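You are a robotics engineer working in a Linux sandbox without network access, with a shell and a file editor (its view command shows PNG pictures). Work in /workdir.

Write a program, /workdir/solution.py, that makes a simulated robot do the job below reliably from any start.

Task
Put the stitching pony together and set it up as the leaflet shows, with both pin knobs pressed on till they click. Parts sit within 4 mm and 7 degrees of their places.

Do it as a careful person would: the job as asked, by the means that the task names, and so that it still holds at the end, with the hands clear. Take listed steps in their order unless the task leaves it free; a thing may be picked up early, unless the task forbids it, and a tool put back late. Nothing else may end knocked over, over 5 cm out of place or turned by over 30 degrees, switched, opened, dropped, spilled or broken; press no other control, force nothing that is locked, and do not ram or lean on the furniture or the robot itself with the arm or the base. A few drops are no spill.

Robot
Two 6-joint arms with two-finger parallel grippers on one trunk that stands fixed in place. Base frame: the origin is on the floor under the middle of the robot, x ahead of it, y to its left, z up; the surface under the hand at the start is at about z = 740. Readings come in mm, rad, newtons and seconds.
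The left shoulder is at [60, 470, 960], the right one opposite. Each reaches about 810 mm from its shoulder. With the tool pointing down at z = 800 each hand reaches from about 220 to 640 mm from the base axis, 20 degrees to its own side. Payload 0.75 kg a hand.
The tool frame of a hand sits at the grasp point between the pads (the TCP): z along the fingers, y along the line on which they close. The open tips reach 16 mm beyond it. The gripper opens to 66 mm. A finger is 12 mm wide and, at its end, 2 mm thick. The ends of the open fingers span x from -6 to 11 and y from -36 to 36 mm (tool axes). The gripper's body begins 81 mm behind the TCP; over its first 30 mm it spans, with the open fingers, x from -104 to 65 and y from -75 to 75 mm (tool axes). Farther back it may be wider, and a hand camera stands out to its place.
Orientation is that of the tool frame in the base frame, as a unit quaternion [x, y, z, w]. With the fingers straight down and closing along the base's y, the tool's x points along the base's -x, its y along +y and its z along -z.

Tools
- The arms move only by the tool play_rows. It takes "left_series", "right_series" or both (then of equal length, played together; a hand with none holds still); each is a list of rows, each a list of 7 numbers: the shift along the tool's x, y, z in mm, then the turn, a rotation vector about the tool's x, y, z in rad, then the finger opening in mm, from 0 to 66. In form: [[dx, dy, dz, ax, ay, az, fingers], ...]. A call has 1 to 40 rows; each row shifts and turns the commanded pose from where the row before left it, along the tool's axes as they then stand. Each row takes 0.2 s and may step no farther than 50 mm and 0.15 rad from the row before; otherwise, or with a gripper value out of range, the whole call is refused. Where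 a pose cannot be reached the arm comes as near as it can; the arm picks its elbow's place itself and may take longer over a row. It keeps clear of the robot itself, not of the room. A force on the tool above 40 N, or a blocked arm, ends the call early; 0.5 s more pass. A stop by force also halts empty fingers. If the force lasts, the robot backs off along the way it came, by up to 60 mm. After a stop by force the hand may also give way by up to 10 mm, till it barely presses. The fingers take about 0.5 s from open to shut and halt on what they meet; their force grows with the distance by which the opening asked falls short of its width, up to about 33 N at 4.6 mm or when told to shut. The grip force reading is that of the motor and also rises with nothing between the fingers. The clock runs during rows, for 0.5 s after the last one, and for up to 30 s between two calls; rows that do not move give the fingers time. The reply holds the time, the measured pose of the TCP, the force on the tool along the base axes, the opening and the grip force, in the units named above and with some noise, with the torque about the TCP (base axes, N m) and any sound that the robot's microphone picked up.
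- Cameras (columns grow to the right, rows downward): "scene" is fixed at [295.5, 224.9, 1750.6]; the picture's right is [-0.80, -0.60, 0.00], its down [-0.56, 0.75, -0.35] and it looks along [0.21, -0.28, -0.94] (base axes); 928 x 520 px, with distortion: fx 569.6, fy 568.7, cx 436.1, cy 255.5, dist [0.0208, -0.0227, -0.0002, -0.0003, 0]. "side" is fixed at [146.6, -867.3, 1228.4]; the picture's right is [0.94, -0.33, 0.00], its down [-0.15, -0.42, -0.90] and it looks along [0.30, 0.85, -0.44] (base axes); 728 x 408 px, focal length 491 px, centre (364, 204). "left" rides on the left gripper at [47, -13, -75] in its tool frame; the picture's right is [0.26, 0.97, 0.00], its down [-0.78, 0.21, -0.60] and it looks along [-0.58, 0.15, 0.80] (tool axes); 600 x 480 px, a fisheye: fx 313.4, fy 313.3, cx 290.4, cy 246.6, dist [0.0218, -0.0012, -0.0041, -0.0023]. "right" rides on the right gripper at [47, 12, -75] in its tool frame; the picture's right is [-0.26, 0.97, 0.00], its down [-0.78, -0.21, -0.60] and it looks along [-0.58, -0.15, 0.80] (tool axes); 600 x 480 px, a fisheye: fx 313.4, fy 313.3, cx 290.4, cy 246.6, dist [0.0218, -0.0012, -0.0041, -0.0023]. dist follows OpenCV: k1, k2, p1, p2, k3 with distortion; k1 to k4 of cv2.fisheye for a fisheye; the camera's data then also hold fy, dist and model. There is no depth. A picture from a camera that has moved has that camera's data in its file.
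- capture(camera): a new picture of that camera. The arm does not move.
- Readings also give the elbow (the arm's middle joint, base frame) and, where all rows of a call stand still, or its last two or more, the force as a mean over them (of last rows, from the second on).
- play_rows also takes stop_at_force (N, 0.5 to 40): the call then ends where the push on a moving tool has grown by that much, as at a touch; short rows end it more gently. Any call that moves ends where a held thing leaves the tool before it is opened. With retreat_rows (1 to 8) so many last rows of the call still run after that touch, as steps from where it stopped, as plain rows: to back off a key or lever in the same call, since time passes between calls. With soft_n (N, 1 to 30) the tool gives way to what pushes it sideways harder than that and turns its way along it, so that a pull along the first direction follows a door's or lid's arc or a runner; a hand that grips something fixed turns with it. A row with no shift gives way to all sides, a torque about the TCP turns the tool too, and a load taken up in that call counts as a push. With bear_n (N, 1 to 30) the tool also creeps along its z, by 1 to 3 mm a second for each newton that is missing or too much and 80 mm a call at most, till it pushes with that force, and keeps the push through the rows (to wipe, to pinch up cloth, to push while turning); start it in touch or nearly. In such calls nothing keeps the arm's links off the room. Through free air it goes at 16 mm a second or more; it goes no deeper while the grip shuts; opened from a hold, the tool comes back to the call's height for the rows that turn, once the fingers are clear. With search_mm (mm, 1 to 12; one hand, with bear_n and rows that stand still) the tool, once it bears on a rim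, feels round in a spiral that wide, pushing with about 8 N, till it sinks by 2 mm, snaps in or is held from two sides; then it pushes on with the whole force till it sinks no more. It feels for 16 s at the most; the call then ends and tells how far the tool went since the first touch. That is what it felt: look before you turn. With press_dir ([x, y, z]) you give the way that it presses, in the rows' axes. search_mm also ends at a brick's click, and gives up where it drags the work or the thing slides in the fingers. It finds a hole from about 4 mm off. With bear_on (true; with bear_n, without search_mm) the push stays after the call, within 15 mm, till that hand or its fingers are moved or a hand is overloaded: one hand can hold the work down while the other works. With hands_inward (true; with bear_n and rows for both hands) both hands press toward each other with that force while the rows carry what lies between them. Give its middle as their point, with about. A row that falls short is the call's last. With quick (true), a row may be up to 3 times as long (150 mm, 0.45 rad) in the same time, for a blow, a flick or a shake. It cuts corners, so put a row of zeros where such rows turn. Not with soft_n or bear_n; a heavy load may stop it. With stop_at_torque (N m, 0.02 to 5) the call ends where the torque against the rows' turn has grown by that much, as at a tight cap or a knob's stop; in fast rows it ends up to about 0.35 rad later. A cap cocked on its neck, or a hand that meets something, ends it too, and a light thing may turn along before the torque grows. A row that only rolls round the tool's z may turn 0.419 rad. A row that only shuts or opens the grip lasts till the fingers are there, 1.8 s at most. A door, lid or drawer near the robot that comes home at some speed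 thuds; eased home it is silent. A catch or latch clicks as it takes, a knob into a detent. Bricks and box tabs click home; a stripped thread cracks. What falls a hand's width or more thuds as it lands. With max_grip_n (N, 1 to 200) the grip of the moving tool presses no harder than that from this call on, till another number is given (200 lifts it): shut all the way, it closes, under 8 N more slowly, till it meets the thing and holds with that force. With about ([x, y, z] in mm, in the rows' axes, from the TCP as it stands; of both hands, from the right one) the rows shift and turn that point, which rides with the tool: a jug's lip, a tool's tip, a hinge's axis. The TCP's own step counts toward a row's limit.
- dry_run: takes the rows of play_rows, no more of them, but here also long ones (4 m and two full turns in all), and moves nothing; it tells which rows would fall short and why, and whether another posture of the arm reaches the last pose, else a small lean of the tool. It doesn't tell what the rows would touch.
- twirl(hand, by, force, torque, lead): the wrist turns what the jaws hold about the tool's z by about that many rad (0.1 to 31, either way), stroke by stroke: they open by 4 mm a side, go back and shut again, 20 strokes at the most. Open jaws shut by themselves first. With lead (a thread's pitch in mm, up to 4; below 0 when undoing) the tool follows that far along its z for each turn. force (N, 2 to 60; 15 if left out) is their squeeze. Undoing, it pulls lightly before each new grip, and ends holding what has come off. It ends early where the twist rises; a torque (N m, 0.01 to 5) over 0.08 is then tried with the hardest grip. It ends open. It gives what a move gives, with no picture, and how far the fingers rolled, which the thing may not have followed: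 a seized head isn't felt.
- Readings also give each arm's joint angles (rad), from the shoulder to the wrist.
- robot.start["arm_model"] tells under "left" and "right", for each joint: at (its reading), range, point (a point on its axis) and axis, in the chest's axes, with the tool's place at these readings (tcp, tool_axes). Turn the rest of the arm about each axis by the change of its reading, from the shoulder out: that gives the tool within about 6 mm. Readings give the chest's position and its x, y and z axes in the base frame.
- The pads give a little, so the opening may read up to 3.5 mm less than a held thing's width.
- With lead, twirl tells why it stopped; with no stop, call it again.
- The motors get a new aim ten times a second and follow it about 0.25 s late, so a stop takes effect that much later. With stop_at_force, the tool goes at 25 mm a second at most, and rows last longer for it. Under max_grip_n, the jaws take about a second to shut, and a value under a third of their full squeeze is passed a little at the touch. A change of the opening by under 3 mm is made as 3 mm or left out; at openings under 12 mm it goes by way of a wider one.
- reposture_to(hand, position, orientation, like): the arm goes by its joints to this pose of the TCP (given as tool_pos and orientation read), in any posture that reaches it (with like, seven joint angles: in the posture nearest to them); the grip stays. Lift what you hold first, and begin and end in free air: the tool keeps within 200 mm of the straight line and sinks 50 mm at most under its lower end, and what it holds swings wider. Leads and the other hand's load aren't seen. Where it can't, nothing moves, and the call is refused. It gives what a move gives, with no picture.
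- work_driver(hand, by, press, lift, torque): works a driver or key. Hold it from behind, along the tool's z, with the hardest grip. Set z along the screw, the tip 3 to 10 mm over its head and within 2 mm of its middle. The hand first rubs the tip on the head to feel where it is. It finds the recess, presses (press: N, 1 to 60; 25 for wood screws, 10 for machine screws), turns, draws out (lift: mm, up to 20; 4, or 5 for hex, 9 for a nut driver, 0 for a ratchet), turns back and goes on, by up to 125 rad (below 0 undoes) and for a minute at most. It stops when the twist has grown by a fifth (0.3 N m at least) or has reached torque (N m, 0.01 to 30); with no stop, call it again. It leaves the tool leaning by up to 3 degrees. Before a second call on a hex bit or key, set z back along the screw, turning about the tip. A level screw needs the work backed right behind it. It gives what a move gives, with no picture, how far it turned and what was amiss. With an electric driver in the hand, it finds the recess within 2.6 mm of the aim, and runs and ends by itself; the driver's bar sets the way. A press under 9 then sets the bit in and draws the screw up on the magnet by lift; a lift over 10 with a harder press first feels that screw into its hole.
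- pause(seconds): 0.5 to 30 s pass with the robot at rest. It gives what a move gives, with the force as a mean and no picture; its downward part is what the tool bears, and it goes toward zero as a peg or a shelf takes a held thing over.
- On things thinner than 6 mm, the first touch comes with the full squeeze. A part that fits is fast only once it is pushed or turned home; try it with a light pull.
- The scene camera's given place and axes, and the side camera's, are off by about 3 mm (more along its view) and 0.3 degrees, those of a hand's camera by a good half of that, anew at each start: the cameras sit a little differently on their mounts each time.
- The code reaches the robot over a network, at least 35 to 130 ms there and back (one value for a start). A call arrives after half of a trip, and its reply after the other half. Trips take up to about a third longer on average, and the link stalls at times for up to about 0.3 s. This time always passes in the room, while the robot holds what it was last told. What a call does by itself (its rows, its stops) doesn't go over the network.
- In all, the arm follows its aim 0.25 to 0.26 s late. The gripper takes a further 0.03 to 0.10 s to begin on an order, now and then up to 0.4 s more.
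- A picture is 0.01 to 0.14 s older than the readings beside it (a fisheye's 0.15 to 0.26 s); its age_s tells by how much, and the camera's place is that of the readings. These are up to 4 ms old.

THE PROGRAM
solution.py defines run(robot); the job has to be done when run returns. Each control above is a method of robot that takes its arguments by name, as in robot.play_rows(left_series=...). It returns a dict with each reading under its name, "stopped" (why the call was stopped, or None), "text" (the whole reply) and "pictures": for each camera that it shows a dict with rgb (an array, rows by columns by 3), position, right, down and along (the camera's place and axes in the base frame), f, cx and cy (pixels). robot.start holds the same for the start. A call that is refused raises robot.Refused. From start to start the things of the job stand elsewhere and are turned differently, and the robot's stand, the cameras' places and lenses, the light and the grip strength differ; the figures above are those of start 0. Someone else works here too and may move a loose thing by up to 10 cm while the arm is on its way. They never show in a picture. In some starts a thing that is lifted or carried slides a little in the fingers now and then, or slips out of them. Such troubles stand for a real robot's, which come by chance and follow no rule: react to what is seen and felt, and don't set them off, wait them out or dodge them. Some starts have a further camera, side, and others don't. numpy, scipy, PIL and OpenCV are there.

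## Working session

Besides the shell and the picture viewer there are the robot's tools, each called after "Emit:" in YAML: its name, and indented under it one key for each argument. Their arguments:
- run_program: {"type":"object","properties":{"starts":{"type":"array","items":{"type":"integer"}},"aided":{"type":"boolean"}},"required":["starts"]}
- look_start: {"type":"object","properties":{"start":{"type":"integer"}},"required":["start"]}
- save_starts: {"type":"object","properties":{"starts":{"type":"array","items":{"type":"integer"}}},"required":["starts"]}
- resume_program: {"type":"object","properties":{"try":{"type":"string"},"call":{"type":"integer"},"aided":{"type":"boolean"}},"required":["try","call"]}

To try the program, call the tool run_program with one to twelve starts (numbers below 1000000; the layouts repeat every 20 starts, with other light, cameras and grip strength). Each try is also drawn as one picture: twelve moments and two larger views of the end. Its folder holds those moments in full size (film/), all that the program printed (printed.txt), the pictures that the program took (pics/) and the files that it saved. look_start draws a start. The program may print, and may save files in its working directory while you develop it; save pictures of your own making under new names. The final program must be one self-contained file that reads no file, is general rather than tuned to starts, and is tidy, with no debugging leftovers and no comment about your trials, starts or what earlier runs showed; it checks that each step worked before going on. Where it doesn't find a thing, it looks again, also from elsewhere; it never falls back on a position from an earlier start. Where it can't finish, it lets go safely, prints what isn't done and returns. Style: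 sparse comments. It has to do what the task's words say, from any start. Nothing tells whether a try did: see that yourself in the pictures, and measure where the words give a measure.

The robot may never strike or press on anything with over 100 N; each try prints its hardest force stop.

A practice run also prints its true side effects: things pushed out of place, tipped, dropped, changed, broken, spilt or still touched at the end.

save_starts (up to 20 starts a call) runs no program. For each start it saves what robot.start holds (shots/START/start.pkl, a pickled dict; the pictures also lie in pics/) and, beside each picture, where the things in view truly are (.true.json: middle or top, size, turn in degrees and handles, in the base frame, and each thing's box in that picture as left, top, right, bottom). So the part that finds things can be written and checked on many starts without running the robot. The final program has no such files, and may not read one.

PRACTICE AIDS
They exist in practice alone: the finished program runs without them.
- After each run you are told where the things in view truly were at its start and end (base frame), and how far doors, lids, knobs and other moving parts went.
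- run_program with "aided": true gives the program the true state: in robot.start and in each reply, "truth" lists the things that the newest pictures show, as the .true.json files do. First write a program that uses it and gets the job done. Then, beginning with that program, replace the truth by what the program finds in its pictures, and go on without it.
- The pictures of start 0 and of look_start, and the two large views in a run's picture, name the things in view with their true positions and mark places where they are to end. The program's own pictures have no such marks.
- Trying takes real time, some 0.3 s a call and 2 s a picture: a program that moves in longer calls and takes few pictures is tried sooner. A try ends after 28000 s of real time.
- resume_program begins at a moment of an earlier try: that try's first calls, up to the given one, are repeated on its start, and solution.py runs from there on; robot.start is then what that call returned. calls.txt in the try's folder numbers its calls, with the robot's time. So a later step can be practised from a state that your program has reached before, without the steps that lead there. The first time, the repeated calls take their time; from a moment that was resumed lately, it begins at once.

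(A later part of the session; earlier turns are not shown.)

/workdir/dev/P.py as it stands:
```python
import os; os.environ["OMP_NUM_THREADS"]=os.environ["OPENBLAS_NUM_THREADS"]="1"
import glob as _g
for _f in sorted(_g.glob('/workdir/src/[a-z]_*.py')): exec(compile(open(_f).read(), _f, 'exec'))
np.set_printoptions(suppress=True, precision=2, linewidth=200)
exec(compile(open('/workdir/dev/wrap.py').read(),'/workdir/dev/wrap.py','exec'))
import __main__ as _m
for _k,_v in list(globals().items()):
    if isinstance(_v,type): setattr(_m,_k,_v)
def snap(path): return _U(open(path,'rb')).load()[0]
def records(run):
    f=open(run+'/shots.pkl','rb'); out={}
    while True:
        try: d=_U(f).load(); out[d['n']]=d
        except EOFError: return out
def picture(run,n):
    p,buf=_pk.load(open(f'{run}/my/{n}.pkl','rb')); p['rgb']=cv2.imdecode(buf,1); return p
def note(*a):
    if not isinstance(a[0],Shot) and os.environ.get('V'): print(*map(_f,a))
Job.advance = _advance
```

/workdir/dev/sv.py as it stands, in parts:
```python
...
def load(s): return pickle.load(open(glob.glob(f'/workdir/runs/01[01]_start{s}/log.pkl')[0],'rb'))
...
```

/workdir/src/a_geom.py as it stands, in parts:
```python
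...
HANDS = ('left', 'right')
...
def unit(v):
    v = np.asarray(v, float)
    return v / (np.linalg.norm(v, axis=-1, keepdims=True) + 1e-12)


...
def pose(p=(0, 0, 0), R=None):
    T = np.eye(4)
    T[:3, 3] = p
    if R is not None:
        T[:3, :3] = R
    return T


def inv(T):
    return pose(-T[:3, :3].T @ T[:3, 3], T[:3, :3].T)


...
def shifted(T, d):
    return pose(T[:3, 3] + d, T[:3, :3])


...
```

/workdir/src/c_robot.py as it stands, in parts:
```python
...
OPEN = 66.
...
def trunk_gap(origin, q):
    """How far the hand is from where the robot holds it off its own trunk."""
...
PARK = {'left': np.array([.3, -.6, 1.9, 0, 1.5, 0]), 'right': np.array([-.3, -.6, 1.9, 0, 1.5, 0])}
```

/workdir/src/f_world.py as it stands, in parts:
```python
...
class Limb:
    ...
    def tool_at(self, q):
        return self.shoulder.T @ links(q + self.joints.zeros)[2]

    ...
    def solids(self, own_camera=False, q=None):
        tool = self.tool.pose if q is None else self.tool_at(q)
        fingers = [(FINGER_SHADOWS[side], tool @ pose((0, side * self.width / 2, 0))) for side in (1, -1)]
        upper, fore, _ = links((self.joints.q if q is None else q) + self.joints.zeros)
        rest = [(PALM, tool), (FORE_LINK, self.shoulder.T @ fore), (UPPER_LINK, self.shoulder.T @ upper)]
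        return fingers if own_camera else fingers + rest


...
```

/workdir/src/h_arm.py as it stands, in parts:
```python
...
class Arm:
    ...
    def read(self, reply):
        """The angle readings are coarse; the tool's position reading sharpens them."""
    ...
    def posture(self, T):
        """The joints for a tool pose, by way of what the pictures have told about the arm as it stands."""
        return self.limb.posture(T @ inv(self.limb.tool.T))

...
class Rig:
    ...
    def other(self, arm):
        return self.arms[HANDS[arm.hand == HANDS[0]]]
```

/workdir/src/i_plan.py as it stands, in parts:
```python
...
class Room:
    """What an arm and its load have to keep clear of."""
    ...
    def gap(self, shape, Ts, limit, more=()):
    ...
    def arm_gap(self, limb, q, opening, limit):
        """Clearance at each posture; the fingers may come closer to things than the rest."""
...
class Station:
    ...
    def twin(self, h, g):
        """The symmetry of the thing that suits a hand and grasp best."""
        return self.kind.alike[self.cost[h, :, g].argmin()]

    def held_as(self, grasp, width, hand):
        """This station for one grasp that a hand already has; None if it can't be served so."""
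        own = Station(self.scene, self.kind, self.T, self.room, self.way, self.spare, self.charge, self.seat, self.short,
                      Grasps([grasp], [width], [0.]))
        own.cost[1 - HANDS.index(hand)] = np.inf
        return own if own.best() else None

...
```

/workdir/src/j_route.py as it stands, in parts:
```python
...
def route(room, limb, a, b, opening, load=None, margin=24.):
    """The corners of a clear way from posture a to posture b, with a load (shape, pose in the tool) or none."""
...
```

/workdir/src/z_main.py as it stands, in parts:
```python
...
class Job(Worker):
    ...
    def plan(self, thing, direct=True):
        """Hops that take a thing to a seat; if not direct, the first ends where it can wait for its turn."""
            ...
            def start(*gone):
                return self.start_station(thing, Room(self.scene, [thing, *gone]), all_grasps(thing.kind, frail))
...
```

```bash
cd /workdir/dev; cat > t28.py <<'E'
"""t28.py snap kindname : plan + route check"""
from sv import *
import sys
job=snap(sys.argv[1]); W=job.scene
for th in [t for t in W.parts if t.kind.name==sys.argv[2] and not t.seat]:
    hops=job.plan(th)
    if not hops: continue
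    hop=hops[0]; arm=job.arms[hop.hand]; l=arm.limb; o=job.other(arm).limb; o.read(PARK[o.hand],OPEN)
    a=l.posture(pose(hop.start.way)@hop.start.T@hop.grasp); st=hop.end.held_as(hop.grasp,hop.width,hop.hand); G=inv(st.twin(HANDS.index(hop.hand),0))
    G=inv(hop.grasp)@G
    room=Room(W,[th],o.solids()); load=(th.shape,G)
    bs=[l.posture(shifted(st.T,st.way+e*unit(st.way))@inv(G)) for e in (30,0)]
    print(hop.hand,hop.cost,a,*bs,sep='\n ')
    for u,v in ((a,bs[0]),(a,bs[1]),(bs[0],bs[1])):
        for m in (24,12,5):
            t=time.time(); r=route(room,l,u,v,hop.width,load,m); print(m,r and len(r),round(time.time()-t,1),end='; ')
        print()
    Q=np.array([a,*bs]); print(room.arm_gap(l,Q,hop.width,24), room.gap(load[0],l.tool_at(Q)@G,24), trunk_gap(l.origin,Q))
E
python3 t28.py ../runs/029_start33/snap207.pkl jaw; ls ../runs/029_start31/snap2*; ls ../runs/029_start26/snap2*
```

```text
left
 11.256229
 [0.16 0.14 2.49 0.08 0.37 2.66]
 [-0.18  0.60  1.77 -1.64  1.33  2.33]
 [-0.18  0.67  1.77 -1.66  1.33  2.40]
24 None 1.6; 12 3 0.7; 5 3 0.8; 
24 None 1.6; 12 None 1.8; 5 None 1.6; 
24 2 0.2; 12 2 0.4; 5 None 0.3; 
[13.09  1.63  1.71] [13.97  0.18  0.15] [ 59.71 261.49 251.79]
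../runs/029_start31/snap238.pkl
../runs/029_start31/snap294.pkl
../runs/029_start26/snap211.pkl
../runs/029_start26/snap244.pkl
```

```bash
cd /workdir; grep -h -B1 FELT runs/029_start*/log.txt | grep -v "^--" | paste - - | sed -E 's/[0-9]+\/[0-9]+ +//g; s/TEXT stopped in row . \((left|right) hand\)://; s/the commanded pose is now the measured one//' | cut -c1-260 | awk '{print}' | sed -E 's/the (left|right) (tool|hand)//g' | head -36
```

```text
TEXT None ( went since the first touch: [-1.4, 8.4, -0.8])	FELT jaw 27.50 [-1.4 5.6 -0.0]
 it sank and bears again, or is held from two sides;  ( went since the first touch: [2.6, -0.2, -23.8])	FELT jaw 4.19 [0.6 -2.9 0.0]
TEXT None ( went since the first touch: [-3.4, 0.5, 0.0])	FELT jaw 27.70 [-1.4 -0.7 0.0]
 it sank and bears again, or is held from two sides;  ( went since the first touch: [1.6, -1.3, -25.2])	FELT jaw 2.14 [3.1 -3.1 0.0]
TEXT None ( went since the first touch: [4.1, -0.9, -3.1])	FELT cover 18.91 [1.6 -1.3 -0.0]
 it sank and bears again, or is held from two sides;  ( went since the first touch: [-5.6, 1.0, -17.9])	FELT wedge 14.08 [-2.5 -0.4 0.0]
 it sank and bears again, or is held from two sides;  ( went since the first touch: [-1.5, 1.3, -27.4])	FELT jaw -0.65 [-0.0 -5.7 -0.0]
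 it sank and bears again, or is held from two sides;  ( went since the first touch: [-1.6, 0.0, -19.8])	FELT cover 0.40 [-0.8 3.3 0.0]
TEXT None ( went since the first touch: [0.1, 1.9, 0.4])	FELT knob 12.30 [3.4 5.4 0.0]
TEXT None ( went since the first touch: [0.9, -3.7, -0.5])	FELT jaw 28.83 [3.6 -6.0 0.0]
 it sank and bears again, or is held from two sides;  ( went since the first touch: [-0.8, -0.1, -26.9])	FELT jaw 1.43 [0.7 -1.4 0.0]
 it sank and bears again, or is held from two sides;  ( went since the first touch: [0.1, -0.7, -19.2])	FELT cover 1.08 [0.4 -3.7 -0.0]
 it sank and bears again, or is held from two sides;  ( went since the first touch: [-4.9, -1.4, -15.4])	FELT wedge 14.62 [-3.9 -1.1 0.1]
 it sank and bears again, or is held from two sides;  ( went since the first touch: [-0.3, 2.1, -8.1])	FELT knob 2.93 [1.3 0.9 0.0]
TEXT None ( went since the first touch: [0.5, -0.8, -1.3])	FELT needle case 15.43 [3.3 -4.0 -0.0]
 it sank and bears again, or is held from two sides;  ( went since the first touch: [0.6, 1.2, -14.7])	FELT needle case 0.70 [1.3 0.2 0.0]
TEXT None ( went since the first touch: [-2.3, -2.3, -0.6])	FELT beeswax 0.50 [-1.9 -0.6 -0.0]
 it sank and bears again, or is held from two sides;  ( went since the first touch: [-0.7, -1.6, -61.8])	FELT gold reel 0.75 [-0.0 1.1 0.0]
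 it sank and bears again, or is held from two sides;  ( went since the first touch: [0.2, -0.2, -28.0])	FELT jaw 1.53 [-0.2 -0.8 0.0]
TEXT None ( went since the first touch: [1.4, 1.8, 0.0])	FELT gold reel 61.57 [4.1 7.0 0.0]
TEXT None ( went since the first touch: [0.7, 0.4, 0.1])	FELT knob 11.52 [4.4 6.3 0.0]
TEXT None ( went since the first touch: [0.1, -0.4, 0.1])	FELT knob 11.41 [3.3 1.4 -0.0]
TEXT None ( went since the first touch: [4.7, 8.0, 0.1])	FELT knob 11.23 [8.6 4.4 -0.0]
 it sank and bears again, or is held from two sides;  ( went since the first touch: [-1.7, -1.6, -14.6])	FELT needle case 1.34 [-0.3 -0.3 -0.0]
 it sank and bears again, or is held from two sides;  ( went since the first touch: [-0.2, -1.8, -21.0])	FELT wedge 8.27 [1.8 -1.3 0.1]
 it sank and bears again, or is held from two sides;  ( went since the first touch: [-1.7, 0.9, -15.1])	FELT reel pin -0.23 [0.3 0.1 0.0]
 it sank and bears again, or is held from two sides;  ( went since the first touch: [-0.5, 0.7, -14.1])	FELT reel pin -0.06 [0.2 -0.3 -0.0]
TEXT None ( went since the first touch: [-1.2, -3.5, 0.1])	FELT gold reel 62.27 [2.3 -2.5 -0.0]
 it sank and bears again, or is held from two sides;  ( went since the first touch: [-0.3, -2.3, -8.4])	FELT knob 2.21 [1.7 -3.2 -0.0]
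 it sank and bears again, or is held from two sides;  ( went since the first touch: [-0.2, 0.7, -11.9])	FELT spacer 0.55 [0.6 -0.1 -0.0]
 it sank and bears again, or is held from two sides;  ( went since the first touch: [-2.6, -1.1, -27.0])	FELT jaw 0.89 [1.2 -4.7 0.0]
TEXT None ( went since the first touch: [3.6, -1.8, 0.9])	FELT cover 1.92 [4.7 -4.0 -0.0]
 it sank and bears again, or is held from two sides;  ( went since the first touch: [-1.3, 0.2, -15.0])	FELT reel pin 1.06 [-1.0 -0.1 -0.0]
TEXT None ( went since the first touch: [2.6, -1.1, -0.4])	FELT jaw 28.18 [5.9 -3.9 -0.0]
 it sank and bears again, or is held from two sides;  ( went since the first touch: [0.0, -1.2, -27.5])	FELT jaw 1.04 [2.0 -3.7 -0.0]
 it sank and bears again, or is held from two sides;  ( went since the first touch: [-2.1, 0.5, -18.3])	FELT wedge 11.72 [-2.4 0.5 -0.0]
```

```bash
cd /workdir; wc -l src/*.py; ls dev runs | head -150
```

```text
   321 src/a_geom.py
   166 src/b_parts.py
   103 src/c_robot.py
   144 src/d_view.py
   189 src/e_fit.py
   320 src/f_world.py
   262 src/g_find.py
   191 src/h_arm.py
   241 src/i_plan.py
   154 src/j_route.py
   147 src/k_look.py
   339 src/l_handle.py
   264 src/z_main.py
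  2841 total
dev:
F.sh
L.sh
P.py
__pycache__
armfit.py
ba.py
body.pkl
build.py
cfg.json
col.py
col2.py
col3.py
colours.pkl
ed.py
exp_body.py
exp_grasp.py
exp_leaf.py
exp_step.py
exp_w.py
f1.py
f2.py
f3.py
fit1.py
fit2.py
fit3.py
fit4.py
fit5.py
fit6.py
fitfinger.py
fric.py
init.pkl
kin.py
par.py
rows.pkl
show.py
snap0.pkl
st2.pkl
st3.pkl
st4.pkl
st5.pkl
st6.pkl
sv.py
t1.py
t10.py
t11.py
t12.py
t13.py
t14.py
t15.py
t16.py
t17.py
t18.py
t19.py
t2.py
t20.py
t21.py
t22.py
t23.py
t24.py
t25.py
t26.py
t27.py
t28.py
t3.py
t4.py
t5.py
t6.py
t7.py
t8.py
t9.py
w0.pkl
w1.pkl
w10.pkl
w11.pkl
w12.pkl
w13.pkl
w14.pkl
w15.pkl
w16.pkl
w17.pkl
w18.pkl
w19.pkl
w2.pkl
w3.pkl
w4.pkl
w5.pkl
w6.pkl
w7.pkl
w8.pkl
w9.pkl
wrap.py
zoom.py

runs:
002_start0
003_start0
004_start8
005_start8
006_start8
007_start8
008_start0
008_start12
008_start2
009_start0
010_start0
010_start1
010_start2
010_start3
010_start4
010_start5
010_start6
010_start7
010_start8
010_start9
011_start10
011_start11
011_start12
011_start13
011_start14
011_start15
011_start16
011_start17
011_start18
011_start19
012_start21
012_start8
013_start21
013_start8
014_start8
015_start8
016_start28
016_start8
017_start8
018_start8
019_start21
019_start8
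020_start28
020_start3
021_start3
022_start1
022_start10
022_start2
022_start4
023_start0
023_start2
023_start4
023_start7
024_start7
025_start4
```

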